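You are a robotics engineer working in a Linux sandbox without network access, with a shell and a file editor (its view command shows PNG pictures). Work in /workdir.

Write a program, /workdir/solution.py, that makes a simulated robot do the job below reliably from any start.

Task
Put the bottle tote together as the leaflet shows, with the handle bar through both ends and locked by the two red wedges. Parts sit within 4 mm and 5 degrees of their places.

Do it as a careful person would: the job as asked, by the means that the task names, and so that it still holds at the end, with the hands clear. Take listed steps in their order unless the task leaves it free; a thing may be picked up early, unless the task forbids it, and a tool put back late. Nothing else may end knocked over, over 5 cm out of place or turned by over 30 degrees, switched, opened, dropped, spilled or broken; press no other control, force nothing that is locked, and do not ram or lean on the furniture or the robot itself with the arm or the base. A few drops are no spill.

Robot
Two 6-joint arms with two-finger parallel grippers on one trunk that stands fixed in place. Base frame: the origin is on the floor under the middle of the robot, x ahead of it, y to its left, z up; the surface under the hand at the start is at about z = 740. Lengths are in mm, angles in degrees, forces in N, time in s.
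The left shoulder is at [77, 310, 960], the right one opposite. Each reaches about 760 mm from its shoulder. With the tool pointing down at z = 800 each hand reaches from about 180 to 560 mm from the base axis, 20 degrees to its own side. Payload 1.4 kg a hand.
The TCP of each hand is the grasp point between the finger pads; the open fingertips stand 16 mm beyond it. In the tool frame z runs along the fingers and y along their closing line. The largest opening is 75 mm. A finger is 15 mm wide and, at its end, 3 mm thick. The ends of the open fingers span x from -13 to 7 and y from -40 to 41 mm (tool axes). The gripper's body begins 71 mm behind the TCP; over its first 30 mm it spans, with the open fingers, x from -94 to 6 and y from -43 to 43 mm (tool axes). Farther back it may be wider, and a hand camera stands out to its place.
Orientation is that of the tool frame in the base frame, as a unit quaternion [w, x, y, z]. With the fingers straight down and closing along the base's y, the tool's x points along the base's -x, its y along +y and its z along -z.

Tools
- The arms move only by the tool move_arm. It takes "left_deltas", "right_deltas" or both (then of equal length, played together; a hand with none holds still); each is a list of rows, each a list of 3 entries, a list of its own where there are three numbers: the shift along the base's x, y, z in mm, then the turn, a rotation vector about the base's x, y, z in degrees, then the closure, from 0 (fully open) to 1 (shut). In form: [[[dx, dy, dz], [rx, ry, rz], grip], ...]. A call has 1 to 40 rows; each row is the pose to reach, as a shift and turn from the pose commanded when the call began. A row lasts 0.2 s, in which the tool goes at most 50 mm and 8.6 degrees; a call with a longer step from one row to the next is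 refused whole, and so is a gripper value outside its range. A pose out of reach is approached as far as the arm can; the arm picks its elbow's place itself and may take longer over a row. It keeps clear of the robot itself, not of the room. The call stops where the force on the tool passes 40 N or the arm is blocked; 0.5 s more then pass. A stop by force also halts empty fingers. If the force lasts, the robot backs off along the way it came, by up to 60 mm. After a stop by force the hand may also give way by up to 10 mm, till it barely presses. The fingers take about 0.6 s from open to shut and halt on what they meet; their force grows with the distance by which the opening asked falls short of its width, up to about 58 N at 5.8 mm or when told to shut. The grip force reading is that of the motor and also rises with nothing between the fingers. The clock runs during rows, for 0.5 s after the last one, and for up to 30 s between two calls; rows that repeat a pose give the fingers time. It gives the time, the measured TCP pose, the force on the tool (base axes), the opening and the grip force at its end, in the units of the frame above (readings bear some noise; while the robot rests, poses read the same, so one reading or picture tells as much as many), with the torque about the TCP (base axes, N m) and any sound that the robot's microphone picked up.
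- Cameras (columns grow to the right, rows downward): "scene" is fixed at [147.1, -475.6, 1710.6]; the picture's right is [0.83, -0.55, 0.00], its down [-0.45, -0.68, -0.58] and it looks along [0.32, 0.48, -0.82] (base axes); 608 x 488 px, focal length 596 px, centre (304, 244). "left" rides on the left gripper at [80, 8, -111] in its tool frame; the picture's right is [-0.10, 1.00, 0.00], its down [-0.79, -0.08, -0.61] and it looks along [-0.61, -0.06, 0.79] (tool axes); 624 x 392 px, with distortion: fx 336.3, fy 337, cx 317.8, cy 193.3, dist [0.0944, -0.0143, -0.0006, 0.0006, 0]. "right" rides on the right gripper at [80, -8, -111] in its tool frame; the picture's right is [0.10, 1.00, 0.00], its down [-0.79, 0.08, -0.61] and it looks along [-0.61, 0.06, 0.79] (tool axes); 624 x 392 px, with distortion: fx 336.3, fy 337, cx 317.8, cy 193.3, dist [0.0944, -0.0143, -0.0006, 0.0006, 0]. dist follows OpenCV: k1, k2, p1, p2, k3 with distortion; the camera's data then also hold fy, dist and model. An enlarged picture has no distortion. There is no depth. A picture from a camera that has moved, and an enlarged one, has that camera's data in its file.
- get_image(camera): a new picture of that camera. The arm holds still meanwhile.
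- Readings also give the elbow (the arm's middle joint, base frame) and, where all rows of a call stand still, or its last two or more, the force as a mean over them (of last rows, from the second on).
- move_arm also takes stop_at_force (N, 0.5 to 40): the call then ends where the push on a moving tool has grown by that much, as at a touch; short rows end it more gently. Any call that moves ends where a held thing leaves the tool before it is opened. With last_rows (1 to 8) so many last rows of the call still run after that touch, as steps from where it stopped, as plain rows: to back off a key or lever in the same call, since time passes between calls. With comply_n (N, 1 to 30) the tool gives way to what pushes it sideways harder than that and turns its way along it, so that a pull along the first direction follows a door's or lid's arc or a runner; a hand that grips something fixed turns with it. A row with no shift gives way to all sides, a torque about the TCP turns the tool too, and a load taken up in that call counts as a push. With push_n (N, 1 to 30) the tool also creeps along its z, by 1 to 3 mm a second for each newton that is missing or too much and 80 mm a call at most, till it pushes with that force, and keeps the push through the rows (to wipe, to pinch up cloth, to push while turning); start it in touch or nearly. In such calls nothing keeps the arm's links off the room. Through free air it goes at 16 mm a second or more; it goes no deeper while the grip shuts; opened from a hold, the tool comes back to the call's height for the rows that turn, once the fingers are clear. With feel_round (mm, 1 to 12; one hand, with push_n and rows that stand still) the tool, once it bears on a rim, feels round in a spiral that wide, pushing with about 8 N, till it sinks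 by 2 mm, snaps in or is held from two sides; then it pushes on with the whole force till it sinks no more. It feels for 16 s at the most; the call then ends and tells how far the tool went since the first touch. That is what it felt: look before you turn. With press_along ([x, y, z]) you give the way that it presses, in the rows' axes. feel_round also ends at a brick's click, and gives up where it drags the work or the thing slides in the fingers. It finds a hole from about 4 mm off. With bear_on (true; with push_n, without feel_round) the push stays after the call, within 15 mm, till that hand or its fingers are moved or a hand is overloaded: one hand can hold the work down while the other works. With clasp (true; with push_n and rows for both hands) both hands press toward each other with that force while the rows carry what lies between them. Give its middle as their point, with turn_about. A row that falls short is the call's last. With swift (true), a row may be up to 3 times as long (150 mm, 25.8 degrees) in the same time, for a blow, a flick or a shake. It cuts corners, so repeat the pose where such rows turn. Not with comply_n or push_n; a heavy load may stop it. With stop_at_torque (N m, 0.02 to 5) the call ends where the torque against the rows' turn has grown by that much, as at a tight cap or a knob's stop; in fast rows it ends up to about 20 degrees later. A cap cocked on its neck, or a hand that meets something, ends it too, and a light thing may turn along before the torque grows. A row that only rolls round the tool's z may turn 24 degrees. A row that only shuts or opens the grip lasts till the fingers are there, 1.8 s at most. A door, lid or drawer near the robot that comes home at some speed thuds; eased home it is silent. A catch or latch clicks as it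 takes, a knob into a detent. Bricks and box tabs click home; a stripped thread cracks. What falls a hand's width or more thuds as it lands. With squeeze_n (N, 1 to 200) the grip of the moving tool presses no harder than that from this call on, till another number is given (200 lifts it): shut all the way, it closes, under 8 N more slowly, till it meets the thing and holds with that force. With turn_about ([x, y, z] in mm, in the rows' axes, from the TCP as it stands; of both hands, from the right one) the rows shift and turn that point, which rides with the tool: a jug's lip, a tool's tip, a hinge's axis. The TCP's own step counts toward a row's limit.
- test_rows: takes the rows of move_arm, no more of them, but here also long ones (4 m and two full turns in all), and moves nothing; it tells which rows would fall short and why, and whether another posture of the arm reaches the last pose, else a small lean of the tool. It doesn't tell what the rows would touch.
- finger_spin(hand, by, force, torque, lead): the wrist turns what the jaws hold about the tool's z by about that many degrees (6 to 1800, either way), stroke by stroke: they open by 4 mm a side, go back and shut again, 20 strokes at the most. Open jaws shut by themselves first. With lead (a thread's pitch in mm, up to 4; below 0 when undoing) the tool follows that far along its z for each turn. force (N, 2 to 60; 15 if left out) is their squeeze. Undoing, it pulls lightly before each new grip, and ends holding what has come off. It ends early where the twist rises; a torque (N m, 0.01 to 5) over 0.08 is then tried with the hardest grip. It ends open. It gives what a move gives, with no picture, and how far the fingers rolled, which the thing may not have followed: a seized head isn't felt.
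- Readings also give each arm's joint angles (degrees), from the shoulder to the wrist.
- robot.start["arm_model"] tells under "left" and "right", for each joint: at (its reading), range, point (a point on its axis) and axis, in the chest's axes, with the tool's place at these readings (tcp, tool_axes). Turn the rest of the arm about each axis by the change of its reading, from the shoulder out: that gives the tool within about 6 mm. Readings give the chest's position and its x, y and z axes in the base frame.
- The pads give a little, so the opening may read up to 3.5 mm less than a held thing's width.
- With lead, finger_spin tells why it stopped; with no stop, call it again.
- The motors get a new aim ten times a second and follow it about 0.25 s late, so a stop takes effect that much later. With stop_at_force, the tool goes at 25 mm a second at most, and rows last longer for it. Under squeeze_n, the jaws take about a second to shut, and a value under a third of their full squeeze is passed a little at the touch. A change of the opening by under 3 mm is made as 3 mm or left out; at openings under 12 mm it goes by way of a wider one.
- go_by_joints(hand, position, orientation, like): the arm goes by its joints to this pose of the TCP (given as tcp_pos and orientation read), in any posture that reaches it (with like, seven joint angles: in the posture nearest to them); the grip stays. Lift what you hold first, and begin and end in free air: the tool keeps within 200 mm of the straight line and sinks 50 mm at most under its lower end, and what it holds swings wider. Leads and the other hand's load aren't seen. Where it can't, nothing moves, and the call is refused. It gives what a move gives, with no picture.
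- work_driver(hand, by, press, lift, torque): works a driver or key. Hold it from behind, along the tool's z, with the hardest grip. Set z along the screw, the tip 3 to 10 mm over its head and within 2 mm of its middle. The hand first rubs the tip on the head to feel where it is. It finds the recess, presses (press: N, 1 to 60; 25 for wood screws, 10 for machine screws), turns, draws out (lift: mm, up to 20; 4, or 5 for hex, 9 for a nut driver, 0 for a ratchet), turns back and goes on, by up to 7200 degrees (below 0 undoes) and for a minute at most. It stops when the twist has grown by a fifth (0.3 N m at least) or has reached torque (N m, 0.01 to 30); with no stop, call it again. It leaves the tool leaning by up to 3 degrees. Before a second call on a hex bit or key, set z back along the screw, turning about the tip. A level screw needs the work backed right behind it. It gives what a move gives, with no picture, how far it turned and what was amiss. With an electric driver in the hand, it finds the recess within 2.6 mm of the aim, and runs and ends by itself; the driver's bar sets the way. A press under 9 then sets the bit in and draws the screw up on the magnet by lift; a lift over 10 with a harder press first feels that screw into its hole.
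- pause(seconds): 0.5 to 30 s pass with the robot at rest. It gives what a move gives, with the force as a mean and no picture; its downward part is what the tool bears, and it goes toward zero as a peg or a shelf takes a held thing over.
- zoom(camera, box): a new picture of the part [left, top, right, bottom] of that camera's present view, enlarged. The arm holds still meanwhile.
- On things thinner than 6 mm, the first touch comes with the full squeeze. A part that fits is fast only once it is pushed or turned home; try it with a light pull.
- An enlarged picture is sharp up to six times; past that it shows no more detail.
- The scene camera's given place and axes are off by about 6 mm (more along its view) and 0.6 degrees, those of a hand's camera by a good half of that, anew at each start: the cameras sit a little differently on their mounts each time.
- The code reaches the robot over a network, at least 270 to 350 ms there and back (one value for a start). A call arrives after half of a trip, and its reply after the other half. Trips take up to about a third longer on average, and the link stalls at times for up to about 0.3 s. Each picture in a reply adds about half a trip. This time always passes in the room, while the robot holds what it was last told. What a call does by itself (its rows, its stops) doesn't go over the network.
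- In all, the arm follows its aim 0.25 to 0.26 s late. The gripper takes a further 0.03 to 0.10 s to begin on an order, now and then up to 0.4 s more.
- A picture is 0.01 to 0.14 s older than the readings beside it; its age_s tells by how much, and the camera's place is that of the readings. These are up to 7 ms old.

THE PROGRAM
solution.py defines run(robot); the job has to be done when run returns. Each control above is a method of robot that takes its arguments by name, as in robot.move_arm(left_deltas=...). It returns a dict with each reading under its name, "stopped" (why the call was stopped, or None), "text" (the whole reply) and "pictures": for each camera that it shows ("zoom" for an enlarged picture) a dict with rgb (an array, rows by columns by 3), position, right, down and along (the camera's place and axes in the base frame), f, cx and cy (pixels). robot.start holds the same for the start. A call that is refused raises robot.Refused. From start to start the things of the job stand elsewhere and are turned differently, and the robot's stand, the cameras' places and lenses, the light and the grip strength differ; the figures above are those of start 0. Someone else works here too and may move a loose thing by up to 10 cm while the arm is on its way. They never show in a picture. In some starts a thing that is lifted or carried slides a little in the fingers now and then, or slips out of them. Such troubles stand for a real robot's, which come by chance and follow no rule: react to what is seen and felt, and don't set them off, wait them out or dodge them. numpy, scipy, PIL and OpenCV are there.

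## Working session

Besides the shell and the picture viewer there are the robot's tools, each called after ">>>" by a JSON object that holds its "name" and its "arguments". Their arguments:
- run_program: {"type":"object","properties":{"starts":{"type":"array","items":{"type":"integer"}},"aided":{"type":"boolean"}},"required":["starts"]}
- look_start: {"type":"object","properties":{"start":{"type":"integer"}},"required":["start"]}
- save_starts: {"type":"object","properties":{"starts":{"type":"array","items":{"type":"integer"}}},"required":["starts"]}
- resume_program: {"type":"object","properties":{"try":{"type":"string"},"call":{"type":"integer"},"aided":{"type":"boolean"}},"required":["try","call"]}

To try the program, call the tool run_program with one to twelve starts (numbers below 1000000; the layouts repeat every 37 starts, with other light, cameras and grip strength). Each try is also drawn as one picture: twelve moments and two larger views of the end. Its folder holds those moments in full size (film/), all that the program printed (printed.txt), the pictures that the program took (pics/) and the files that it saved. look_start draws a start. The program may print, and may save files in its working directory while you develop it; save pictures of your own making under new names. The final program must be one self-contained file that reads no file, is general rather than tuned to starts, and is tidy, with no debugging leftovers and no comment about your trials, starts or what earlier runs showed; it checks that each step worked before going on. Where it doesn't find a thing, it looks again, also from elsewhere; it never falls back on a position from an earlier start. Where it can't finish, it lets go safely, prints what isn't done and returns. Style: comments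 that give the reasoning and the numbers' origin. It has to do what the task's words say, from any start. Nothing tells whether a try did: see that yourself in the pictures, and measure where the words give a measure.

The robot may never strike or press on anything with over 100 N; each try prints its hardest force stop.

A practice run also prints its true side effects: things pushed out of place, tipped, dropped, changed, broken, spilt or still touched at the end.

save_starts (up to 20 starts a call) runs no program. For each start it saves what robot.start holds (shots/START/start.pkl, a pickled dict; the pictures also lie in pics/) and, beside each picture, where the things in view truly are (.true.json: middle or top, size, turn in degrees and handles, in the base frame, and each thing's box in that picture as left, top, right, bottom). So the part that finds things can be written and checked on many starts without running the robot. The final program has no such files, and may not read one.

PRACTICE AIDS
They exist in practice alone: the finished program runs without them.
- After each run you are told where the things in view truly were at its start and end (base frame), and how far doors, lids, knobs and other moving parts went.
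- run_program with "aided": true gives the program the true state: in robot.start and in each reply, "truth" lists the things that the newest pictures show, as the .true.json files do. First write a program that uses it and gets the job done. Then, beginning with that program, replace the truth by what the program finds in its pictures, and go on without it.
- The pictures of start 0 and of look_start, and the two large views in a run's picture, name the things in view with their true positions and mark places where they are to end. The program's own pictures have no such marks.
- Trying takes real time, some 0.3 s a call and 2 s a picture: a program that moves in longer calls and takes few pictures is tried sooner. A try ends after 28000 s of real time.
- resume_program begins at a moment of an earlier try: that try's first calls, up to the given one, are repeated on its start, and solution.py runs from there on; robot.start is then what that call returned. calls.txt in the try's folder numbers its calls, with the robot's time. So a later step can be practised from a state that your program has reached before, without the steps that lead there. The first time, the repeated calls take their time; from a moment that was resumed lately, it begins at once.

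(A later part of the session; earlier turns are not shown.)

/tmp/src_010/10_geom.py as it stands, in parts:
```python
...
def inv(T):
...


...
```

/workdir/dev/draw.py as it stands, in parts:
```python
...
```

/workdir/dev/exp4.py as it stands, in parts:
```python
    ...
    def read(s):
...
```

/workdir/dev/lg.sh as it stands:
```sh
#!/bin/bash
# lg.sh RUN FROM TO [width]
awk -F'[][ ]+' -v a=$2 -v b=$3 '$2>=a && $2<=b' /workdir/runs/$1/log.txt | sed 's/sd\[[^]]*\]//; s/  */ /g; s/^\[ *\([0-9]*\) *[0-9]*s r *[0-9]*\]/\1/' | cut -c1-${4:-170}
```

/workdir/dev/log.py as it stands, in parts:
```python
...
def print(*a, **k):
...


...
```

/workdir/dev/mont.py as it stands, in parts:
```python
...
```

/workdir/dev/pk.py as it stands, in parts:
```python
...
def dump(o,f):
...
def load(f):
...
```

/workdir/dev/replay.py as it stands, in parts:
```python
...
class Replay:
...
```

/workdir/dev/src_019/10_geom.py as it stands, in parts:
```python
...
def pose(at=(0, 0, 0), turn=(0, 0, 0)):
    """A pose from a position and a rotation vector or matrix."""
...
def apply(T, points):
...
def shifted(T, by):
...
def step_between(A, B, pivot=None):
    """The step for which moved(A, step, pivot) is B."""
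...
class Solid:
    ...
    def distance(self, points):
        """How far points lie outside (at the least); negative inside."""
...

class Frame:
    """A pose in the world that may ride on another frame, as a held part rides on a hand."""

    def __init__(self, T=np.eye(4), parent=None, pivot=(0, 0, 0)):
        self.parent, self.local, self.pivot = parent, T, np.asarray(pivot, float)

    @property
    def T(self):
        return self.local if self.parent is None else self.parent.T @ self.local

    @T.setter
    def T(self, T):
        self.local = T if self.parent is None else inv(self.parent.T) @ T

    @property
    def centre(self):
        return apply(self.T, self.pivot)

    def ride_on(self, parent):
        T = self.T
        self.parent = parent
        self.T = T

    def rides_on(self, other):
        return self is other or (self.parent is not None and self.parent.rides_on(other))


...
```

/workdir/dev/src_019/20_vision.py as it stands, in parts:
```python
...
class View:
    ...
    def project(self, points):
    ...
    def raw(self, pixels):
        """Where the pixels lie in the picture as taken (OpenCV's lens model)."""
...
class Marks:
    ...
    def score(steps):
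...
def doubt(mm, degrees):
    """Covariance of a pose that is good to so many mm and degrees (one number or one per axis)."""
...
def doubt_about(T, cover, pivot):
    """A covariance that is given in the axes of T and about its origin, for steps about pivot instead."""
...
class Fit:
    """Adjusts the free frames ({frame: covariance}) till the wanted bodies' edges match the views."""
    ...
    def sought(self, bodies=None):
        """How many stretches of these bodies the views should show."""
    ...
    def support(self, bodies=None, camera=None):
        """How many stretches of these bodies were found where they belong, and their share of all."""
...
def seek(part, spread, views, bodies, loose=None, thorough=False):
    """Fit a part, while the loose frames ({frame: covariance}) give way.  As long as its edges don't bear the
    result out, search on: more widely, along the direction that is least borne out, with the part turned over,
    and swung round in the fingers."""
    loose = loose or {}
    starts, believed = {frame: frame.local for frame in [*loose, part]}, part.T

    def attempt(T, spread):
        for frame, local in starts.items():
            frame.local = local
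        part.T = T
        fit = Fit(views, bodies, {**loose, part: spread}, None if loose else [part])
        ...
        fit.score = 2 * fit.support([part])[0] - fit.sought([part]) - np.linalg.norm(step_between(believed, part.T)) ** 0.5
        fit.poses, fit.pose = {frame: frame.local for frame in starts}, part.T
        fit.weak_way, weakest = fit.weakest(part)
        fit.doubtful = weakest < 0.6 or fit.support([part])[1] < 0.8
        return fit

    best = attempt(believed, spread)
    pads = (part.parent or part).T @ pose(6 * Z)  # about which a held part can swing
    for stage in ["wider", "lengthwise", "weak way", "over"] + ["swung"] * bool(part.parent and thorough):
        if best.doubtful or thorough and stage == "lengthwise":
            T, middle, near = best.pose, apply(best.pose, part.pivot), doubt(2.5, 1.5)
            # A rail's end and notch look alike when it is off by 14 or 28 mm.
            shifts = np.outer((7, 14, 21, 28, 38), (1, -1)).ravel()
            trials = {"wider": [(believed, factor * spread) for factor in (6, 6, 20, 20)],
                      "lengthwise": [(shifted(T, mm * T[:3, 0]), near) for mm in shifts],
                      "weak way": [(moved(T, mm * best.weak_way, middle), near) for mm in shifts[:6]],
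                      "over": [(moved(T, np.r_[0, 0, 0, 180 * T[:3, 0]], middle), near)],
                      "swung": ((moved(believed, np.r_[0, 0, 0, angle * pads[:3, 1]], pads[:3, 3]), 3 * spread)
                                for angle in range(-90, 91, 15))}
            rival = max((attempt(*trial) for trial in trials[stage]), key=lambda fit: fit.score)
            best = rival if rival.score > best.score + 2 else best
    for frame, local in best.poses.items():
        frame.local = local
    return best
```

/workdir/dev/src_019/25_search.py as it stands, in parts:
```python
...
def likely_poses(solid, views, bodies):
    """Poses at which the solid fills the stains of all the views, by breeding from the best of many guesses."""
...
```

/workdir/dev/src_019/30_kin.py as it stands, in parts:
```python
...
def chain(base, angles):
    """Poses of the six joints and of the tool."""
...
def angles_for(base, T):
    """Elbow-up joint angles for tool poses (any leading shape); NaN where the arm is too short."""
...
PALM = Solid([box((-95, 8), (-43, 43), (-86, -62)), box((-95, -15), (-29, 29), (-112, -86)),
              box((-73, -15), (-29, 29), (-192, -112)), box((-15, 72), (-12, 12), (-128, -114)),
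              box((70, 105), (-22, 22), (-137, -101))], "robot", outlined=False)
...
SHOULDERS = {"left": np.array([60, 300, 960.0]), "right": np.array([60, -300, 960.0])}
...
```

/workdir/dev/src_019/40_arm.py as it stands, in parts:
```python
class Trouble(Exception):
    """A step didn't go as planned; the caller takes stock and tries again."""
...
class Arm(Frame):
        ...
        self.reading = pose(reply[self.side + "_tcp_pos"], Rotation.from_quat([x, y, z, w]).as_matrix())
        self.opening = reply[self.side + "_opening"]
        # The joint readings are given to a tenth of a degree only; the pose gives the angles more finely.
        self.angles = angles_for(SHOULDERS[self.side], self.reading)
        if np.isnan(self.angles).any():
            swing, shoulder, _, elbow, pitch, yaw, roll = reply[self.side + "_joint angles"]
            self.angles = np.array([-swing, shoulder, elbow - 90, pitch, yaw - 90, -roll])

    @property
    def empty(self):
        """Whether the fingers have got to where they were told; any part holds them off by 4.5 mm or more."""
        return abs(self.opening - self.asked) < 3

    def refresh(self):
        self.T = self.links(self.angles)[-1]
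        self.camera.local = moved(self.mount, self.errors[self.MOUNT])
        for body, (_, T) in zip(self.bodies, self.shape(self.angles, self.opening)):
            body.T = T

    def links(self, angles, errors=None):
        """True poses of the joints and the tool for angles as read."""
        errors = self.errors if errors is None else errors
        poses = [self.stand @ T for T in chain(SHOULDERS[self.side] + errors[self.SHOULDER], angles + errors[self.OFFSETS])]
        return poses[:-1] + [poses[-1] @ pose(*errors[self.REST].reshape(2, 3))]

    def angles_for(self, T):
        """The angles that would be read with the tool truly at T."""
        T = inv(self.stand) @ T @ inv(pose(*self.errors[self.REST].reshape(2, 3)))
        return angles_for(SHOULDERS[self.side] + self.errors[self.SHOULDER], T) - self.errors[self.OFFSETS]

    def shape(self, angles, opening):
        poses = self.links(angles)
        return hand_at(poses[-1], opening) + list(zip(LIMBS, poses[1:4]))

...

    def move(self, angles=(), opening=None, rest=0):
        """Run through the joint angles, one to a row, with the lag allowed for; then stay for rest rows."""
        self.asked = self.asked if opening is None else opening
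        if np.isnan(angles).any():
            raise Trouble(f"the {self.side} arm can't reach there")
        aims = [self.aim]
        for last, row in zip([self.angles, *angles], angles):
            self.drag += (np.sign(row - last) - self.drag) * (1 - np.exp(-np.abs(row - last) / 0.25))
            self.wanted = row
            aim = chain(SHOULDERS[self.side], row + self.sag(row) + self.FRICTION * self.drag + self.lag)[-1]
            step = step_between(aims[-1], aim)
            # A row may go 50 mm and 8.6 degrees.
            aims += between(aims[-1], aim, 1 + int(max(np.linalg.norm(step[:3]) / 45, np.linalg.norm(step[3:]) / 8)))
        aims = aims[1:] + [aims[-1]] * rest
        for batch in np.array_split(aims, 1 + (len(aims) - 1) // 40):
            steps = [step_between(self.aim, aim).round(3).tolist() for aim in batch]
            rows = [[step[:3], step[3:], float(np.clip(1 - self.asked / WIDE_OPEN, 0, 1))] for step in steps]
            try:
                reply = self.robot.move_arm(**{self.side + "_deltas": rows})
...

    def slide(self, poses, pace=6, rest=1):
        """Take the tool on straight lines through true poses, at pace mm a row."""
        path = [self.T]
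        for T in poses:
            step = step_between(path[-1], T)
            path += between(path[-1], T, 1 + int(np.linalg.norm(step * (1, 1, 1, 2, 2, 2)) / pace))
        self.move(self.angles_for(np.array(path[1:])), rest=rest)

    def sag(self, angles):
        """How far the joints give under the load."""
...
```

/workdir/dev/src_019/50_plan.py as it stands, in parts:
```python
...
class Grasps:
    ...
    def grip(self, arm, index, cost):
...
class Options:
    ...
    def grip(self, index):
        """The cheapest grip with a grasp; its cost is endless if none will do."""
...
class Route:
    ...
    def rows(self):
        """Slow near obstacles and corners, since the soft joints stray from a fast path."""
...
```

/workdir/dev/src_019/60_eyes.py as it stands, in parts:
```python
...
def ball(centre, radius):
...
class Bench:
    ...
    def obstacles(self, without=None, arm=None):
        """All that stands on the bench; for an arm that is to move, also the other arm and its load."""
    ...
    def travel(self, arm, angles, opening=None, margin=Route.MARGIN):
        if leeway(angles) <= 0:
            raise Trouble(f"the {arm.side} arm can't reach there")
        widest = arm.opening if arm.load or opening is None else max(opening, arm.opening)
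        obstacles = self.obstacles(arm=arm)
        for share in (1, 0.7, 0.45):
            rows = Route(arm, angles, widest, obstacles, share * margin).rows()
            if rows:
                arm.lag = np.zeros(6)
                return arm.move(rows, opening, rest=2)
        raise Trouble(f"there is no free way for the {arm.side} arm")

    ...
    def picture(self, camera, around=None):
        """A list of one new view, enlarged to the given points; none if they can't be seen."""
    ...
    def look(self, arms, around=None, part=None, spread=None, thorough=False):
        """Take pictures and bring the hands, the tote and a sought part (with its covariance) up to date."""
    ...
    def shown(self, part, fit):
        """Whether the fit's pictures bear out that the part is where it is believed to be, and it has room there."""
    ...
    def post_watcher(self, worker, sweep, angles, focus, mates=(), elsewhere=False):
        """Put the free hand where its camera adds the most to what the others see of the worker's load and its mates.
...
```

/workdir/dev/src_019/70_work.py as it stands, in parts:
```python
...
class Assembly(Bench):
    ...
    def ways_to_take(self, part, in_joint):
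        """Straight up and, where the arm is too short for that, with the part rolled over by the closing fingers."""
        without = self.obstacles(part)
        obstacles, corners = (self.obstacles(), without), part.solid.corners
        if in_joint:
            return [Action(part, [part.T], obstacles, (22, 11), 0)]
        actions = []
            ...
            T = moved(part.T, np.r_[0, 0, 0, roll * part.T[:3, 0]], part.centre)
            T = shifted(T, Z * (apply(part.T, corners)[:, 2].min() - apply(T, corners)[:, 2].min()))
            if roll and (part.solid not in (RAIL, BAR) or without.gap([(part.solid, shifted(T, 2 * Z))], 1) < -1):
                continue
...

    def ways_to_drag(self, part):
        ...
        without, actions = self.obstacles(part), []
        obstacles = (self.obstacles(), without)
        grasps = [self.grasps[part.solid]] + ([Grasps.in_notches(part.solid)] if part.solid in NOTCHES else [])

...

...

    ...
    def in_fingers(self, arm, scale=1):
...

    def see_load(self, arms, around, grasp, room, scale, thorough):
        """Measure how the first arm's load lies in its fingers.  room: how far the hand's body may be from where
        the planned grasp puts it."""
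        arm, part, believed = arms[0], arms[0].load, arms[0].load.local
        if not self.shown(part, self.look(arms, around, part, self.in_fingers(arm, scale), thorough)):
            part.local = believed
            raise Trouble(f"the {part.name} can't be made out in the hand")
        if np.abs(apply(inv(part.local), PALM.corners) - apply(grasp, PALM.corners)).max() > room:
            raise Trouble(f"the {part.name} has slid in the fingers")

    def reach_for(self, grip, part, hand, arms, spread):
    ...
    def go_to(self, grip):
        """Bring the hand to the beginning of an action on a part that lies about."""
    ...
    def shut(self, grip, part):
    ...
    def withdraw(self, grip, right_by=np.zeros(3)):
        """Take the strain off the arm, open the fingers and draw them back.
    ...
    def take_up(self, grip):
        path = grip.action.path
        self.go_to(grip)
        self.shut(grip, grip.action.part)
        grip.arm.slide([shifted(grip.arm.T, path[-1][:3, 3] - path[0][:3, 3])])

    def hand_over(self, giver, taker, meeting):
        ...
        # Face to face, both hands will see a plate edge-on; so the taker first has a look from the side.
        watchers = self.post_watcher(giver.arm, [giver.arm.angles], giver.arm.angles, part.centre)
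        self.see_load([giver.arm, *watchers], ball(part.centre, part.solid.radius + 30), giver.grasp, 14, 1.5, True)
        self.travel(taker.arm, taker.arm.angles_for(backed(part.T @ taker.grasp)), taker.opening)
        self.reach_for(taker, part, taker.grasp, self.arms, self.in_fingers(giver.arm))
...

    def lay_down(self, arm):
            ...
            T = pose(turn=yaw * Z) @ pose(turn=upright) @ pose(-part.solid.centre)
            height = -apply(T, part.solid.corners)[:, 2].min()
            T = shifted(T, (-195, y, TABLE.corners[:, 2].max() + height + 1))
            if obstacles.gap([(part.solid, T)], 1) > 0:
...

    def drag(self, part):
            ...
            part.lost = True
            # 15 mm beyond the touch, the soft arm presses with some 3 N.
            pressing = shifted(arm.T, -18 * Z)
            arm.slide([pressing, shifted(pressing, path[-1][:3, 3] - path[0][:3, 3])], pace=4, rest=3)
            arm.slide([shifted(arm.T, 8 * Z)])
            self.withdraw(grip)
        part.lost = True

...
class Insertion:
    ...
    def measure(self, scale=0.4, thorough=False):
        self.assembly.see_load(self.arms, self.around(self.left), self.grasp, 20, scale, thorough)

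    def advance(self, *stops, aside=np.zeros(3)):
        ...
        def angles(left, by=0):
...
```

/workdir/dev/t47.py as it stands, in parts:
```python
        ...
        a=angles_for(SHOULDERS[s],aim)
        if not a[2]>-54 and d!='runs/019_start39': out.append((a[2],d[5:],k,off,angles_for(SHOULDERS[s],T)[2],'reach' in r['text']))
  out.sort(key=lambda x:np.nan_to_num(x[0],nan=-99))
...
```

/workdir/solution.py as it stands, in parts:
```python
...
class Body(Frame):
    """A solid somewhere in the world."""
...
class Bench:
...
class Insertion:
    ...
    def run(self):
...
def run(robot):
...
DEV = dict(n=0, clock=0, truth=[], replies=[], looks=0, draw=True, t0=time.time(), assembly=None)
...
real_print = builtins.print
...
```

```bash
cd /workdir && grep -n "DRAG\|INJECTED" runs/019_start*/log.txt | sed 's/runs\/019_//; s/log.txt:[0-9]*://; s/ *[0-9]*s r *[0-9]*\]//' | grep DRAG | cut -c1-140; dev/lg.sh 019_start50 480 620 200 | grep -v "look [lr]:[0-9/.]*$" | head -24; python3 dev/track.py 019_start50 "wedge" 480 900; cat dev/t38.py dev/pk.py dev/t40.py dev/resume.sh
```

```text
start38/[484 DRAG right wedge 2 [-15.5 -58.    0. ] z [0.16, 0.13, -0.98] cost -5.7
start38/[568 DRAG left wedge 1 [-110.    0.    0.] z [0.18, -0.09, -0.98] cost -2.9
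start39/[223 DRAG left short divider [ 7.8 29.   0. ] z [0.12, -0.2, -0.97] cost -4.3
start46/[205 DRAG left short divider [-160.    0.    0.] z [0.24, -0.41, -0.88] cost -3.0
start50/[539 DRAG left wedge 1 [-58.   15.5   0. ] z [0.16, 0.13, -0.98] cost -5.9
481 spot wedge 1 True 3 [-48.7 220.6 11.3] yaw 95.6 up [57.3 0.5] ERR [0.3 0.6 0.3] yaw -80.4 truetilt 90
481 wedge TAKE left wedge 2 cost 1.8 act 0.0 at [-2. 0. 66.] z [0.94, 0.0, -0.34] x [-0.3 0. -0.9] open 34 back 60.0
486 look l:68/0.99 s:71/0.70 | wedge 2 40/1.00 w1.00 [ 0. 385. 35.5] yaw -0.5 up [-0.2 0.6] ERR [ 0. -0. 0.5] yaw -0.5 truetilt 0
490 gripped 10.8 of 12.0 lag [ 0. -0.4 0. 0.4 -0.2 0.2]
491 wedge PUT left wedge 2 cost 1.4 act 0.0 at [-2. -0. 66.] z [0.94, 0.0, -0.34] x [-0.3 0. -0.9] open 28 back 60.0
492 INJECTED DROP of wedge 2 at [-162.8 27.7 120.3]
494 PRINT the part slipped out of the fingers
500 spot wedge 2 True 3 [-132.9 -71. -8.9] yaw -2.8 up [ 2.8 57.2] ERR [ 0.1 -0. 0.1] yaw 0.2 truetilt 90
500 wedge TAKE right wedge 2 cost 3.5 act 0.0 at [ 0. -14. 43.] z [0.0, 1.0, 0.0] x [ 0. 0. -1.] open 33 back 60.0
504 look r:181/0.71 s:91/0.58 | wedge 2 55/0.77 w0.46 [-132.9 -71.2 -9.2] yaw -2.8 up [ 2.8 57.2] ERR [ 0.1 -0.2 -0.2] yaw 0.2 truetilt 90
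508 gripped 21.1 of 22.0 lag [-0. -0.1 0. 0. 0.1 0. ]
509 wedge PUT right wedge 2 cost 3.0 act 0.0 at [ 0. -14. 43.] z [-0.0, 1.0, -0.0] x [ 0. -0. -1.] open 31 back 60.0
512 watcher [-207.8 -32.2 255. ]
517 look r:38/0.72 l:285/0.94 s:131/0.95 | wedge 2 87/0.79 w0.51 [ -4. -116.7 246.6] yaw 1.1 up [0.3 0.2] ERR [-0. -0.7 0.6] yaw 1.1 truetilt 1
517 left 62.6 astray 5.9 mates [ 1.2 -0.2 171. ] [-0.4 -0.1]
518 advance [35] -> left 33.3 astray 0.5
522 look r:87/0.72 l:145/0.95 s:148/0.95 | wedge 2 71/0.84 w0.63 [ 0.6 -107. 217.3] yaw -0.3 up [0.1 0.4] ERR [-0.4 -1. 0.3] yaw 0.7 truetilt 1
522 left 33.4 astray 0.5 mates [ 1.2 0. 171. ] [-0.5 0. ]
523 advance [32 24] -> left 23.1 astray 0.8
527 look r:113/0.75 l:151/0.97 s:154/0.94 | wedge 2 54/0.84 w0.76 [ -0.2 -106.2 207. ] yaw 0.0 up [-0.1 -0.2] ERR [-0.2 -0.2 -0. ] yaw 1.0 truetilt 1
527 left 23.0 astray 0.4 mates [ 1. 0.2 171. ] [-0.5 0. ]
528 advance [-3] -> left -0.2 astray 0.9
532 look r:99/0.67 l:146/0.94 s:171/0.95 | wedge 2 35/0.69 w0.29 [ -0.2 -106. 184.1] yaw 0.3 up [-0.5 0.2] ERR [-0.2 -1. 0.1] yaw 0.3 truetilt 0
532 left 0.2 astray 0.6 mates [ 0.9 0.5 171. ] [-0.6 0.1]
491 (prev pic 490 ) [477.0, 487.0, 840.0] yaw 0.0 tilt 1
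492 (prev pic 491 ) [312.0, 129.0, 876.0] yaw -15.0 tilt 30
493 (prev pic 492 ) [342.0, 29.0, 746.0] yaw 177.0 tilt 90
509 (prev pic 508 ) [342.0, 29.0, 770.0] yaw 177.0 tilt 90
510 (prev pic 509 ) [324.0, -66.0, 805.0] yaw 171.0 tilt 63
511 (prev pic 510 ) [471.0, -16.0, 1001.0] yaw -180.0 tilt 1
512 (prev pic 511 ) [426.0, 320.0, 766.0] yaw -3.0 tilt 90
518 (prev pic 517 ) [476.0, -6.0, 972.0] yaw 179.0 tilt 1
523 (prev pic 522 ) [475.0, -6.0, 962.0] yaw 179.0 tilt 0
528 (prev pic 527 ) [475.0, -5.0, 939.0] yaw 180.0 tilt 0
549 (prev pic 548 ) [425.0, 327.0, 766.0] yaw -90.0 tilt 90
"""Stores the inputs of each spot call of a replay up to a call."""
from replay import *
import pk
run_,stop=sys.argv[1],int(sys.argv[2])
R=Replay('runs/'+run_,stop); os.makedirs('/tmp/spots',exist_ok=True)
o=Bench.spot
def spot(self,part,views):
    before=part.T; bodies=[Body(b.name,b.solid,b.T) for b in self.bodies]; r=o(self,part,views)
    print(R.k,part.name,r,part.centre,flush=True)
    pk.dump(dict(views=views,bodies=bodies,solid=part.solid,before=before,after=part.T,ok=r,truth=R.log[R.k][2].get('truth'),trunk=self.trunk.T),f'/tmp/spots/{run_}_{R.k}.pk'); return r
Bench.spot=spot
try: run(R)
except Done: pass
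import pickle, lib
def names():
    n={k:v for k,v in vars(lib).items() if isinstance(v,lib.Solid)}
    n.update({f'F{i}':s for i,s in enumerate(lib.FINGERS)}); n.update({f'L{i}':s for i,s in enumerate(lib.LIMBS)}); return n
def dump(o,f):
    ids={id(v):k for k,v in names().items()}
    p=pickle.Pickler(open(f,'wb')); p.persistent_id=lambda x: ids.get(id(x)); p.dump(o)
def load(f):
    u=pickle.Unpickler(open(f,'rb')); u.persistent_load=names().__getitem__; return u.load()
from lib import *
import pk
for f in sys.argv[1:]:
    d=pk.load(f'/tmp/spots/{f}.pk'); part=Body('p',d['solid'],d['after']); bodies=d['bodies']+[part]
    for views in [d['views']]+[[v] for v in d['views']]:
        part.T=d['after']
        fit=Fit(views,bodies,{part:doubt(15,15)},[part],search=False)
        print(f,part.centre,fit.support()[0],'sd',np.sqrt(np.diag(fit.cover)),[v.camera.name[0] for v in views])
#!/bin/bash
# usage: resume.sh runs/013_start0 101
cd /workdir; echo "RESUME = '/workdir/$1/state_$(printf %03d $2).pkl'" > /tmp/resume.py; dev/build.sh dev/log.py "${@:3}" /tmp/resume.py
```

```bash
cd /workdir && dev/lg.sh 019_start50 533 600 200 | grep -v "look [lr]:[0-9/.]*$" | head -14; python3 dev/t46.py 019_start50 540 556 | cut -c1-110; ls runs/019_start50/pics | sed -n '/^5[5-6]/p' | grep png | head -12; cat dev/lib.py dev/replay.py
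```

```text
539 look r:110/0.78 l:152/0.93 s:180/0.96 | wedge 2 58/0.85 w0.36 [ -0.2 -105.6 183.9] yaw 0.2 up [ 0. -0.5] ERR [-0.2 -0.6 -0.1] yaw 0.2 truetilt 0
539 PRINT there is no grasp that gets the wedge to its place
539 DRAG left wedge 1 [-58. 15.5 0. ] z [0.16, 0.13, -0.98] cost -5.9
544 look l:279/0.89 s:255/0.86 | wedge 1 60/0.77 w0.22 [-49. 219.9 11. ] yaw 50.7 up [57.3 -1.7] ERR [ 0. -0.1 0. ] yaw 53.7 truetilt 90
559 spot wedge 1 False 3 [-49. 219.9 11. ] yaw 50.7 up [57.3 -1.7] ERR [ 1. -7.1 0. ] yaw -39.3 truetilt 90
566 spot wedge 1 False 6 [-49. 219.9 11. ] yaw 50.7 up [57.3 -1.7] ERR [ 1. -7.1 0. ] yaw -39.3 truetilt 90
574 spot wedge 1 False 9 [-49. 219.9 11. ] yaw 50.7 up [57.3 -1.7] ERR [ 1. -7.1 0. ] yaw -39.3 truetilt 90
580 spot wedge 1 False 12 [-49. 219.9 11. ] yaw 50.7 up [57.3 -1.7] ERR [ 1. -7.1 0. ] yaw -39.3 truetilt 90
588 spot wedge 1 False 14 [-49. 219.9 11. ] yaw 50.7 up [57.3 -1.7] ERR [ 1. -7.1 0. ] yaw -39.3 truetilt 90
596 spot wedge 1 False 14 [-49. 219.9 11. ] yaw 50.7 up [57.3 -1.7] ERR [ 1. -7.1 0. ] yaw -39.3 truetilt 90
540 right 26 [ 1.6 -0.7  1.   0.6  0.2  0.2] [-61.9, 0.5, 0.0, 88.6, 81.1, 90.2, -0.2] None ["right joints all
541 left 37 [ 2.6  0.2  0.7  0.1 -0.2  0.1] [-4.5, 22.6, 0.0, 107.1, 43.2, 99.5, 71.7] None ["left joints allo
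545 left 3 [ 0.3  0.9 -1.   0.6  0.4  0.5] [-8.1, 24.7, 0.0, 106.8, 41.8, 94.0, 66.6] None ["left joints allow
546 left 6 [ 1.1  1.   0.6  0.4 -0.   0.1] [-8.2, 30.1, 0.0, 108.6, 34.3, 93.6, 66.0] None ["left joints allow
547 left 3 [ 0.8  1.4  0.9  0.6  0.2 -0.1] [-8.2, 31.9, 0.0, 108.6, 32.6, 93.6, 66.0] None ["left joints allow
548 left 2 [-0.   1.5 -1.1  0.4  0.6 -0. ] [-8.3, 31.9, 0.0, 108.5, 32.7, 93.4, 66.3] None ["left joints allow
549 left 23 [ 3.4 -0.2 -2.6 -0.  -0.5  0.3] [-12.6, 25.8, 0.0, 124.6, 21.7, 92.2, 62.1] None ["left joints all
550 left 3 [ 0.9  1.1 -3.3  0.1  0.4  0.1] [-12.8, 24.6, 0.0, 123.7, 23.6, 92.0, 61.9] None ["left joints allo
551 left 2 [ 0.2  1.6 -1.6  0.2  0.2  0.2] [-13.0, 24.7, 0.0, 123.3, 23.8, 92.0, 61.6] None ["left joints allo
552 left 2 [ 0.2  1.6 -1.6  0.2  0.2  0.2] [-13.0, 24.6, 0.0, 123.3, 23.8, 92.0, 61.6] None ["left joints allo
553 left 9 [ 0.2  0.7 -3.4  0.3  0.6  0. ] [-13.3, 14.6, 0.0, 120.8, 36.6, 92.0, 61.3] None ["left joints allo
554 left 12 [ 0.5  2.9 -1.4  0.3  0.4  0.1] [-10.3, -1.2, 0.0, 125.3, 41.1, 85.4, 104.5] None ["left joints al
556 left 18 [ 3.6  1.  -3.1  0.5  0.   0.1] [-61.5, 0.4, 0.0, 90.3, 79.2, 90.6, 0.5] None ["left joints allow 
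551_left.png
554_right.png
555_zoom.png
557_zoom.png
558_right.png
559_zoom.png
569_zoom.png
import glob,pickle,time,sys
for _f in sorted(glob.glob(__import__('os').environ.get('SRC','/workdir/src')+'/[1-8]*.py')): exec(compile(open(_f).read(),_f,'exec'))
from mont import mont
np.set_printoptions(precision=2,suppress=True,linewidth=170)
def campose(P): return pose(P['position'],Rotation.from_matrix(np.array([P['right'],P['down'],P['along']]).T).as_matrix())
exec(open('/workdir/dev/draw.py').read())
"""Replays a recorded try offline: from replay import *; R=Replay('runs/010_start0')"""
from lib import *
import os
from PIL import Image
class Done(BaseException): pass
class Replay:
    class Refused(Exception): pass
    def __init__(self,folder,stop=10**9):
        self.log=pickle.load(open(folder+'/log.pkl','rb')); self.k=0; self.stop=stop
        self.files=[f for f in sorted(glob.glob(folder+'/pics/*.png'),key=lambda f:int(os.path.basename(f).split('_')[0])) if not os.path.basename(f).startswith('000')]
        self.start=self.log[0][2]; self.p=0
        for p in self.start['pictures'].values(): p['rgb']=cv2.imdecode(p['rgb'],1)
    def __getattr__(self,name):
        def call(**kw):
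            self.k+=1
            if self.k>self.stop or self.k>=len(self.log): raise Done()
            n,k0,r=self.log[self.k]
            if n!=name: print('DIVERGED',self.k,n,name); raise Done()
            r=dict(r); r['pictures']={c:dict(p) for c,p in r['pictures'].items()}
            for p in r['pictures'].values():
                p['rgb']=np.array(Image.open(self.files[self.p]).convert('RGB')); self.p+=1
            return r
        return call
def use_log():
    g=sys.modules['lib'].__dict__
    exec(open('/workdir/dev/log.py').read(),g); g['DEV']['draw']=False
    return g
```

```bash
cd /workdir && cat > dev/t48.py <<'E'
"""Replays a try with its own solution.py and stores the inputs of each spot call: t48.py RUN FROM TO"""
import sys,os,types,glob,pickle
run_,lo,stop=sys.argv[1],int(sys.argv[2]),int(sys.argv[3])
lib=types.ModuleType('lib'); sys.modules['lib']=lib; lib.__dict__.update(glob=glob,pickle=pickle,sys=sys)
exec(compile(open(f'/workdir/runs/{run_}/solution.py').read(),'sol','exec'),lib.__dict__)
from replay import *
import pk
R=Replay('/workdir/runs/'+run_,stop); os.makedirs('/tmp/spots',exist_ok=True); os.makedirs('/tmp/rp',exist_ok=True); os.chdir('/tmp/rp'); DEV['draw']=False
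o=Bench.spot
def spot(self,part,views):
    before=part.T; bodies=[Body(b.name,b.solid,b.T) for b in self.bodies]; r=o(self,part,views)
    if R.k>=lo: pk.dump(dict(views=views,bodies=bodies,solid=part.solid,before=before,after=part.T,ok=r,truth=R.log[R.k][2].get('truth'),trunk=self.trunk.T),f'/tmp/spots/{run_}_{R.k}.pk'); real_print(R.k,part.name,r,flush=True)
    return r
Bench.spot=spot
try: lib.run(R)
except Done: pass
E
(OMP_NUM_THREADS=1 timeout 2400 python3 dev/t48.py 019_start50 550 590 > /tmp/t48.out 2>&1 &) ; ls runs/019_start50/pics/*.png | wc -l; grep -c . runs/019_start50/calls.txt; ls runs/019_start50/L5[45]*
```

```text
339
689
runs/019_start50/L544.jpg
runs/019_start50/L555.jpg
runs/019_start50/L558.jpg
```

```bash
cd /workdir && python3 - <<'E'
import re
def sub(f,a,b,n=1):
    s=open(f).read(); assert s.count(a)==n,(f,a,s.count(a)); open(f,'w').write(s.replace(a,b))
A='src/40_arm.py'
sub(A,'''            aim = chain(SHOULDERS[self.side], row + self.sag(row) + self.FRICTION * self.drag + self.lag)[-1]
''','''            aim = self.aim_for(row)
''')
sub(A,'''    def move(self, angles=(), opening=None, rest=0):
        """Run through the joint angles, one to a row, with the lag allowed for; then stay for rest rows."""''','''    def aim_for(self, angles):
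        """The command with which the soft joints come to rest at these angles."""
        return chain(SHOULDERS[self.side], angles + self.sag(angles) + self.FRICTION * self.drag + self.lag)[-1]

    def move(self, angles=(), opening=None, rest=0):
        """Run through the joint angles, one to a row; then stay for rest rows."""''')
sub(A,'''    def slide(self, poses, pace=6, rest=1):''','''    @property
    def strayed(self):
        """Whether the hand is well beyond the 6 mm and 1.5 degrees by which it may miss its goal in free air."""
        return np.linalg.norm(step_between(self.links(self.wanted)[-1], self.T) * (1, 1, 1, 5, 5, 5)) > 16

    def fly(self, rows, opening):
        """Move through what should be free air."""
        rows, self.lag = np.array([self.angles, *rows]), np.zeros(6)
        if self.strayed:
            # Nothing holds the hand off, so the robot's command isn't where the sum of all rows would put it.
            self.aim = self.aim_for(self.angles)
        self.move(rows[1:], opening, rest=2)
        if self.strayed:
            reached = np.linalg.norm((rows - self.angles) * self.LEVERS, axis=1).argmin()
            self.move(rows[max(reached - 5, 0):][::-1], rest=2)
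            raise Trouble(f"the {self.side} arm didn't get where it was sent")

    def slide(self, poses, pace=6, rest=1):''')
sub('src/60_eyes.py','''                arm.lag = np.zeros(6)
                return arm.move(rows, opening, rest=2)
''','''                return arm.fly(rows, opening)
''')
V='src/20_vision.py'
sub(V,'''    and swung round in the fingers."""''','''    and sunk or swung round in the fingers."""''')
sub(V,'''["swung"] * bool''','''["sunk", "swung"] * bool''')
sub(V,'''                      "swung": (''','''                      "sunk": [(shifted(believed, -mm * Z), near) for mm in range(10, 51, 10)],
                      "swung": (''')
W='src/70_work.py'
sub(W,'''    def see_load(self, arms, around, grasp, room, scale, thorough):
        """Measure how the first arm's load lies in its fingers.  room: how far the hand's body may be from where
        the planned grasp puts it."""
        arm, part, believed = arms[0], arms[0].load, arms[0].load.local
        if not self.shown(part, self.look(arms, around, part, self.in_fingers(arm, scale), thorough)):
            part.local = believed
            raise Trouble(f"the {part.name} can't be made out in the hand")
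        if np.abs(apply(inv(part.local), PALM.corners) - apply(grasp, PALM.corners)).max() > room:
            raise Trouble(f"the {part.name} has slid in the fingers")
''','''    def see_load(self, arms, around=None, scale=1.5, thorough=True):
        """Measure how the first arm's load lies in its fingers."""
        arm, part, believed = arms[0], arms[0].load, arms[0].load.local
        around = ball(part.centre, part.solid.radius + 30) if around is None else around
        if not self.shown(part, self.look(arms, around, part, self.in_fingers(arm, scale), thorough)):
            part.local = believed
            raise Trouble(f"the {part.name} can't be made out in the hand")

    def see_load_from_aside(self, arm):
        self.see_load([arm, *self.post_watcher(arm, [arm.angles], arm.angles, arm.load.centre)])

    def check_grasp(self, arm, grasp, room):
        """room: how far the hand's body may be from where the planned grasp puts it."""
        if np.abs(apply(inv(arm.load.local), PALM.corners) - apply(grasp, PALM.corners)).max() > room:
            raise Trouble(f"the {arm.load.name} has slid in the fingers")
''')
sub(W,'''        path = grip.action.path
        self.go_to(grip)
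        self.shut(grip, grip.action.part)
        grip.arm.slide([shifted(grip.arm.T, path[-1][:3, 3] - path[0][:3, 3])])
''','''        """Lift a part and see that it has come along: one that slips now falls back and is caught higher up."""
        arm, part, lift = grip.arm, grip.action.part, grip.action.path[-1][2, 3] - grip.action.path[0][2, 3]
        self.go_to(grip)
        self.shut(grip, part)
        if not lift:
            return
        ground = part.T
        arm.slide([shifted(arm.T, lift * Z)])
        try:
            self.see_load([arm])
        except Trouble:
            self.see_load_from_aside(arm)
        risen = bottom(part.solid, part.T) - bottom(part.solid, ground)
        if risen < lift / 2:
            # It is still in its holder, where it can safely be let go.
            arm.slide([shifted(arm.T, (ground @ inv(part.local) - arm.T)[2, 3] * Z)])
            self.withdraw(grip)
            part.T = ground
            raise Trouble(f"the {part.name} has slid in the fingers")
        if risen < lift - 5:
            arm.slide([shifted(arm.T, (lift - risen) * Z)])
''')
sub(W,'''        watchers = self.post_watcher(giver.arm, [giver.arm.angles], giver.arm.angles, part.centre)
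        self.see_load([giver.arm, *watchers], ball(part.centre, part.solid.radius + 30), giver.grasp, 14, 1.5, True)
''','''        self.see_load_from_aside(giver.arm)
        self.check_grasp(giver.arm, giver.grasp, 14)
''')
sub(W,'''        self.assembly.see_load(self.arms, self.around(self.left), self.grasp, 20, scale, thorough)
''','''        self.assembly.see_load(self.arms, self.around(self.left), scale, thorough)
        self.assembly.check_grasp(self.arm, self.grasp, 20)
''')
sub(W,'''        obstacles, corners = (self.obstacles(), without), part.solid.corners
''','''        obstacles = (self.obstacles(), without)
''')
sub(W,'''(apply(part.T, corners)[:, 2].min() - apply(T, corners)[:, 2].min())''','''(bottom(part.solid, part.T) - bottom(part.solid, T))''')
sub(W,'''            height = -apply(T, part.solid.corners)[:, 2].min()
''','''            height = -bottom(part.solid, T)
''')
sub('src/10_geom.py','''class Frame:''','''def bottom(solid, T):
    return apply(T, solid.corners)[:, 2].min()


class Frame:''')
sub(W,'''            # 15 mm beyond the touch, the soft arm presses with some 3 N.
            pressing = shifted(arm.T, -18 * Z)
            arm.slide([pressing, shifted(pressing, path[-1][:3, 3] - path[0][:3, 3])], pace=4, rest=3)
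            arm.slide([shifted(arm.T, 8 * Z)])
''','''            # 10 mm beyond the touch, the soft arm presses with some 2 N.  That and the friction bend it aside
            # by as much again, so the command is made to lead the fingertips.
            start, lead = arm.T, np.zeros(3)
            for T, down in [(path[0], 6), (path[0], 10)] + [(T, 13) for T in path + path[-1:]]:
                goal = shifted(start, T[:3, 3] - path[0][:3, 3])
                arm.slide([shifted(goal, lead - down * Z)], pace=4)
                lead = np.clip(lead + 0.8 * (goal - arm.T)[:3, 3] * (1, 1, 0), -30, 30)
            arm.slide([shifted(goal, 8 * Z)])
''')
E
cat /tmp/t48.out
```

```text
(no output)
```

```bash
cd /workdir && python3 - <<'E'
def sub(f,a,b,n=1):
    s=open(f).read(); assert s.count(a)==n,(f,a,s.count(a)); open(f,'w').write(s.replace(a,b))
W='src/70_work.py'
sub(W,'''                arm.slide([shifted(goal, lead - down * Z)], pace=4)
''','''                arm.move(np.linspace(arm.wanted, arm.angles_for(shifted(goal, lead - down * Z)), 4)[1:], rest=1)
''')
E
cat > dev/sub.py <<'E'
def sub(f,a,b,n=1):
    f='/workdir/src/'+[x for x in __import__('os').listdir('/workdir/src') if x.startswith(f)][0]
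    s=open(f).read(); assert s.count(a)==n,(f,a,s.count(a)); open(f,'w').write(s.replace(a,b))
E
sed -i 's/wrap(Assembly, .go_to., before=/wrap(Assembly, "take_up", after=lambda self, r, g: say("   lifted", g.action.part.name, "bottom %.1f" % bottom(g.action.part.solid, g.action.part.T)))\n&/' dev/log.py; sleep 420; cat /tmp/t48.out
```

```text
[111] the part slipped out of the fingers
[249] the rail 2 has slid in the fingers
[475] the part slipped out of the fingers
[494] the part slipped out of the fingers
[539] there is no grasp that gets the wedge to its place
559 wedge 1 False
566 wedge 1 False
574 wedge 1 False
580 wedge 1 False
588 wedge 1 False
```

```bash
cd /workdir && cat > dev/t49.py <<'E'
from lib import *
import pk
d=pk.load(f'/tmp/spots/{sys.argv[1]}.pk'); views=d['views']; bodies=d['bodies']
ims=[]
for v in views[-3:]:
    p=v.raw(v.project(apply(d['before'],d['solid'].centre)[None])[0])[0].astype(int); im=cv2.copyMakeBorder(v.picture['rgb'],80,80,80,80,0)
    x,y=np.clip(p,0,v.size); ims.append(cv2.resize(im[y:y+160,x:x+160],None,fx=2.5,fy=2.5,interpolation=cv2.INTER_CUBIC))
cv2.imwrite('/tmp/a.png',np.hstack(ims)[...,::-1])
part=Body('p',d['solid'],d['before'])
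for T in [d['before']]+likely_poses(part.solid,views,bodies)[:3]:
    part.T=T; print(part.centre,T[:3,2],T[:3,0])
print(len(bodies),[b.name for b in bodies])
E
OMP_NUM_THREADS=1 python3 dev/t49.py 019_start50_559
```

```text
[-48.98 219.9   11.01] [ 1.   -0.03  0.01] [ 0.01  0.01 -1.  ]
[-49.13 228.18  13.09] [ 1.    0.06 -0.01] [-0.   -0.15 -0.99]
[-49.13 228.18  13.09] [-1.   -0.06  0.01] [-0.   -0.15 -0.99]
[-49.13 228.18  13.09] [ 0.9  -0.44  0.06] [-0.   -0.15 -0.99]
13 ['floor', 'fixture', 'fixture', 'fixture', 'fixture', 'far end', 'near end', 'long divider', 'short divider', 'rail 1', 'rail 2', 'bar', 'wedge 2']
```

View /tmp/a.png

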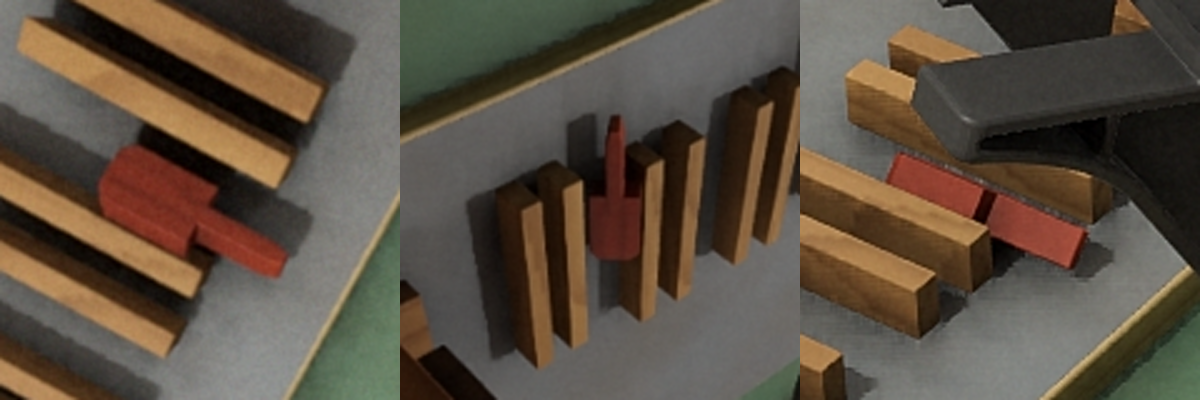

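```bash
cd /workdir && python3 - <<'E'
import sys; sys.path.insert(0,'dev')
from sub import sub
sub('10','''        self.radius = np''','''        self.long_axis = np.eye(3)[self.size.argmax()]
        self.radius = np''')
sub('25','''    rolled = [best @ pose(turn=roll * X) @ pose(-solid.centre) for roll in (0, 180, 30, 210, -30, 150, 90, 270, 60, 240, -60, 120)]
    return rolled if score[0] > 0.1 else []''','''    rolls = range(0, 360, 30) if score[0] > 0.1 else []
    return [best @ pose(turn=roll * solid.long_axis) @ pose(-solid.centre) for roll in rolls]''')
sub('60','''            return doubt_about(pose(turn=T[:3, :3]), doubt((2 * mm, mm, mm), (roll, mm / 2, mm / 2)), np.zeros(3))''',
'''            axis = part.solid.long_axis
            return doubt_about(pose(turn=T[:3, :3]), doubt(mm + mm * axis, np.maximum(mm / 2, roll * axis)), np.zeros(3))''')
E
cat > dev/t50.py <<'E'
"""Runs spot on stored inputs."""
from lib import *
import pk,types
for f in sys.argv[1:]:
    d=pk.load(f if '/' in f else f'/tmp/spots/{f}.pk'); part=Body('p',d['solid'],d['before']); part.lost=True
    B=types.SimpleNamespace(bodies=d['bodies']); B.shown=lambda p,fit: Bench.shown(B,p,fit)
    t=time.time(); r=Bench.spot(B,part,d['views']); print(f,r,'lost',part.lost,part.centre,part.T[:3,0],'was',d['ok'],apply(d['after'],part.pivot),'%.0fs'%(time.time()-t),flush=True)
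E
ls /tmp/spots | head -30 | tr '\n' ' '; OMP_NUM_THREADS=1 python3 dev/t50.py 019_start50_559 019_start50_566 019_start50_574
```

```text
018_start11_109.pk 018_start11_110.pk 018_start11_111.pk 018_start11_114.pk 018_start11_115.pk 018_start19_117.pk 018_start19_118.pk 018_start4_112.pk 018_start4_113.pk 018_start4_117.pk 018_start4_118.pk 019_start50_559.pk 019_start50_566.pk 019_start50_574.pk 019_start50_580.pk 019_start50_588.pk 019_start50_559 False lost True [-48.98 219.9   11.01] [ 0.01  0.01 -1.  ] was False [-48.98 219.9   11.01] 5s
019_start50_566 False lost True [-48.98 219.9   11.01] [ 0.01  0.01 -1.  ] was False [-48.98 219.9   11.01] 8s
019_start50_574 False lost True [-48.98 219.9   11.01] [ 0.01  0.01 -1.  ] was False [-48.98 219.9   11.01] 12s
```

```bash
cd /workdir && cat > dev/t51.py <<'E'
from lib import *
import pk
d=pk.load(f'/tmp/spots/{sys.argv[1]}.pk'); views=d['views']; part=Body('p',d['solid'],d['before']); bodies=d['bodies']+[part]
best=None
for T in likely_poses(part.solid,views,d['bodies'])[:6]:
    part.T=T; fit=seek(part,doubt(3,8),views,bodies,thorough=True)
    inside = apply(part.T, part.solid.filling[:200]); ov=sum((b.solid.distance(apply(inv(b.T), inside)) < -1).mean() for b in d['bodies'])
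    print(part.centre,part.T[:3,0],part.T[:3,2],fit.support(),fit.sought(),ov)
    if best is None or fit.score>best.score: best=fit
part.T=best.pose; ims=[]
for v in views[-3:]:
    p=v.raw(v.project(part.centre[None])[0])[0].astype(int); im=cv2.resize(v.picture['rgb'],None,fx=4,fy=4,interpolation=cv2.INTER_CUBIC)
    for m,t in zip(best.marks,best.trust):
        if m.view is v:
            for q,s,w in zip(m.pixel,m.span,t): cv2.line(im,tuple((v.raw(q-s*.4)*4).astype(int).tolist()),tuple((v.raw(q+s*.4)*4).astype(int).tolist()),(0,255,0) if w>.3 else (0,80,255),1)
    im=cv2.copyMakeBorder(im,220,220,220,220,0); x,y=np.clip(p,0,v.size)*4; ims.append(im[y:y+440,x:x+440])
cv2.imwrite('/tmp/a.png',np.hstack(ims)[...,::-1])
E
OMP_NUM_THREADS=1 python3 dev/t51.py 019_start50_559
```

```text
[-50.43 226.7   11.49] [-0.04 -0.39 -0.92] [ 1.   -0.05 -0.02] (24, np.float64(0.5)) 48 0.0
[-51.05 237.87  -8.12] [-0.07  0.35 -0.93] [ 1.    0.03 -0.07] (0, np.float64(0.0)) 0 0.83
[-52.48 255.78 -11.07] [-0.04  0.74 -0.67] [ 1.    0.03 -0.03] (0, np.float64(0.0)) 0 0.83
[-51.04 226.6   12.96] [-0.01  0.99 -0.13] [1.   0.02 0.06] (24, np.float64(0.5106382978723404)) 47 0.0
[-50.87 226.43  13.22] [-0.02  0.79  0.61] [1.   0.01 0.02] (23, np.float64(0.5476190476190477)) 42 0.0
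[-50.49 226.75  12.5 ] [-0.01  0.62  0.78] [ 1.   -0.01  0.02] (27, np.float64(0.6428571428571429)) 42 0.0
```

View /tmp/a.png

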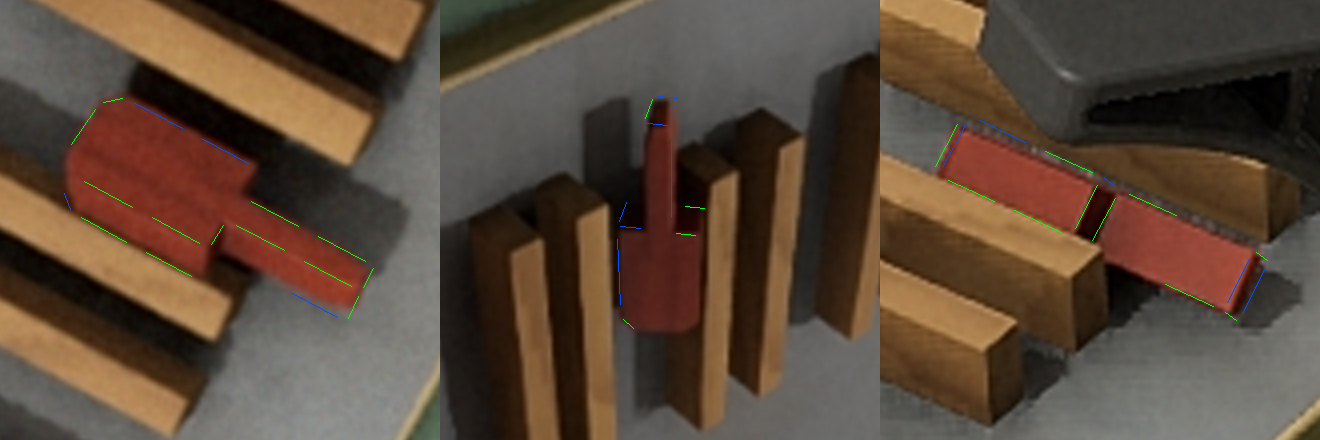

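```bash
cd /workdir && cat > dev/t52.py <<'E'
from lib import *
import pk
d=pk.load(f'/tmp/spots/{sys.argv[1]}.pk'); views=d['views']; part=Body('p',d['solid'],d['before']); bodies=d['bodies']+[part]
t=d['truth']; t=t['things'] if isinstance(t,dict) else t
print([x for x in t if 'wedge' in x['name']])
for roll in range(0,180,15):
    part.T=pose((-50,227,11.3),(0,90,0))@pose(turn=roll*Z)@pose(-part.solid.centre)
    fit=Fit(views,bodies,{part:doubt(1,3)},[part])
    print(roll,part.centre,part.T[:3,0],[(int((t>.3).sum()),len(t)) for t in fit.trust])
print([(v.camera.name,v.camera.T[:3,3].round(),v.f, Fit([v],d['bodies'],{v.camera:doubt(.01,.001)},search=False).support()) for v in views])
E
OMP_NUM_THREADS=1 python3 dev/t52.py 019_start50_566 | cut -c1-700
```

```text
[{'name': 'tusk wedge', 'centre': [425.0, 327.0, 766.0], 'size': [22.0, 12.0, 64.0], 'yaw': -90.0, 'tilt': 90, 'foot_top_z': [754.0, 778.0]}, {'name': 'tusk wedge', 'centre': [475.0, -5.0, 939.0], 'size': [22.0, 12.0, 64.0], 'yaw': 180.0, 'tilt': 0, 'foot_top_z': [907.0, 971.0]}]
0 [-50.23 227.73  11.63] [ 0.   -0.05 -1.  ] [(8, 16), (6, 16), (4, 18), (6, 11), (3, 11), (3, 18)]
15 [-49.51 226.85  11.48] [-0.04  0.25 -0.97] [(4, 12), (3, 15), (8, 17), (6, 13), (1, 9), (7, 17)]
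30 [-50.55 228.49  11.57] [-0.04  0.46 -0.89] [(9, 14), (2, 9), (2, 16), (4, 13), (3, 5), (3, 16)]
45 [-50.21 228.36  10.2 ] [-0.02  0.69 -0.72] [(7, 14), (0, 7), (2, 10), (4, 11), (1, 5), (2, 10)]
60 [-50.32 226.86  11.03] [-0.01  0.88 -0.47] [(7, 15), (4, 15), (3, 14), (4, 10), (5, 10), (3, 14)]
75 [-50.17 226.28  11.48] [-0.02  0.97 -0.25] [(8, 16), (3, 16), (3, 14), (1, 9), (4, 11), (3, 14)]
90 [-49.93 226.88  12.47] [-0.03  1.   -0.01] [(8, 20), (1, 17), (8, 17), (5, 13), (3, 11), (8, 17)]
105 [-50.68 226.56  12.46] [0.03 0.96 0.27] [(8, 15), (5, 14), (5, 16), (6, 13), (5, 9), (6, 16)]
120 [-50.19 226.49  11.46] [0.01 0.83 0.56] [(12, 17), (6, 13), (2, 9), (8, 12), (5, 8), (2, 9)]
135 [-50.24 226.49  11.69] [0.01 0.7  0.71] [(9, 17), (6, 12), (7, 11), (9, 13), (5, 8), (7, 11)]
150 [-50.45 227.48  11.56] [0.   0.51 0.86] [(9, 17), (5, 14), (9, 15), (5, 8), (4, 8), (8, 15)]
165 [-50.27 227.12  11.54] [0.01 0.27 0.96] [(8, 19), (7, 15), (6, 16), (5, 9), (7, 14), (6, 16)]
[('left', array([-98., 147., 281.]), 336.3, (87, np.float64(0.8130841121495327))), ('right', array([-271.,   37.,  238.]), 336.3, (164, np.float64(0.5559322033898305))), ('scene', array([-865., 1192.,  999.]), 2225.5, (152, np.float64(0.6785714285714286))), ('left', array([-215.,  363.,  301.]), 336.3, (90, np.float64(0.72))), ('right', array([-89.,   7., 304.]), 336.3, (170, np.float64(0.8673469387755102))), ('scene', array([-865., 1192.,  999.]), 2225.5, (159, np.float64(0.691304347826087)))]
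```

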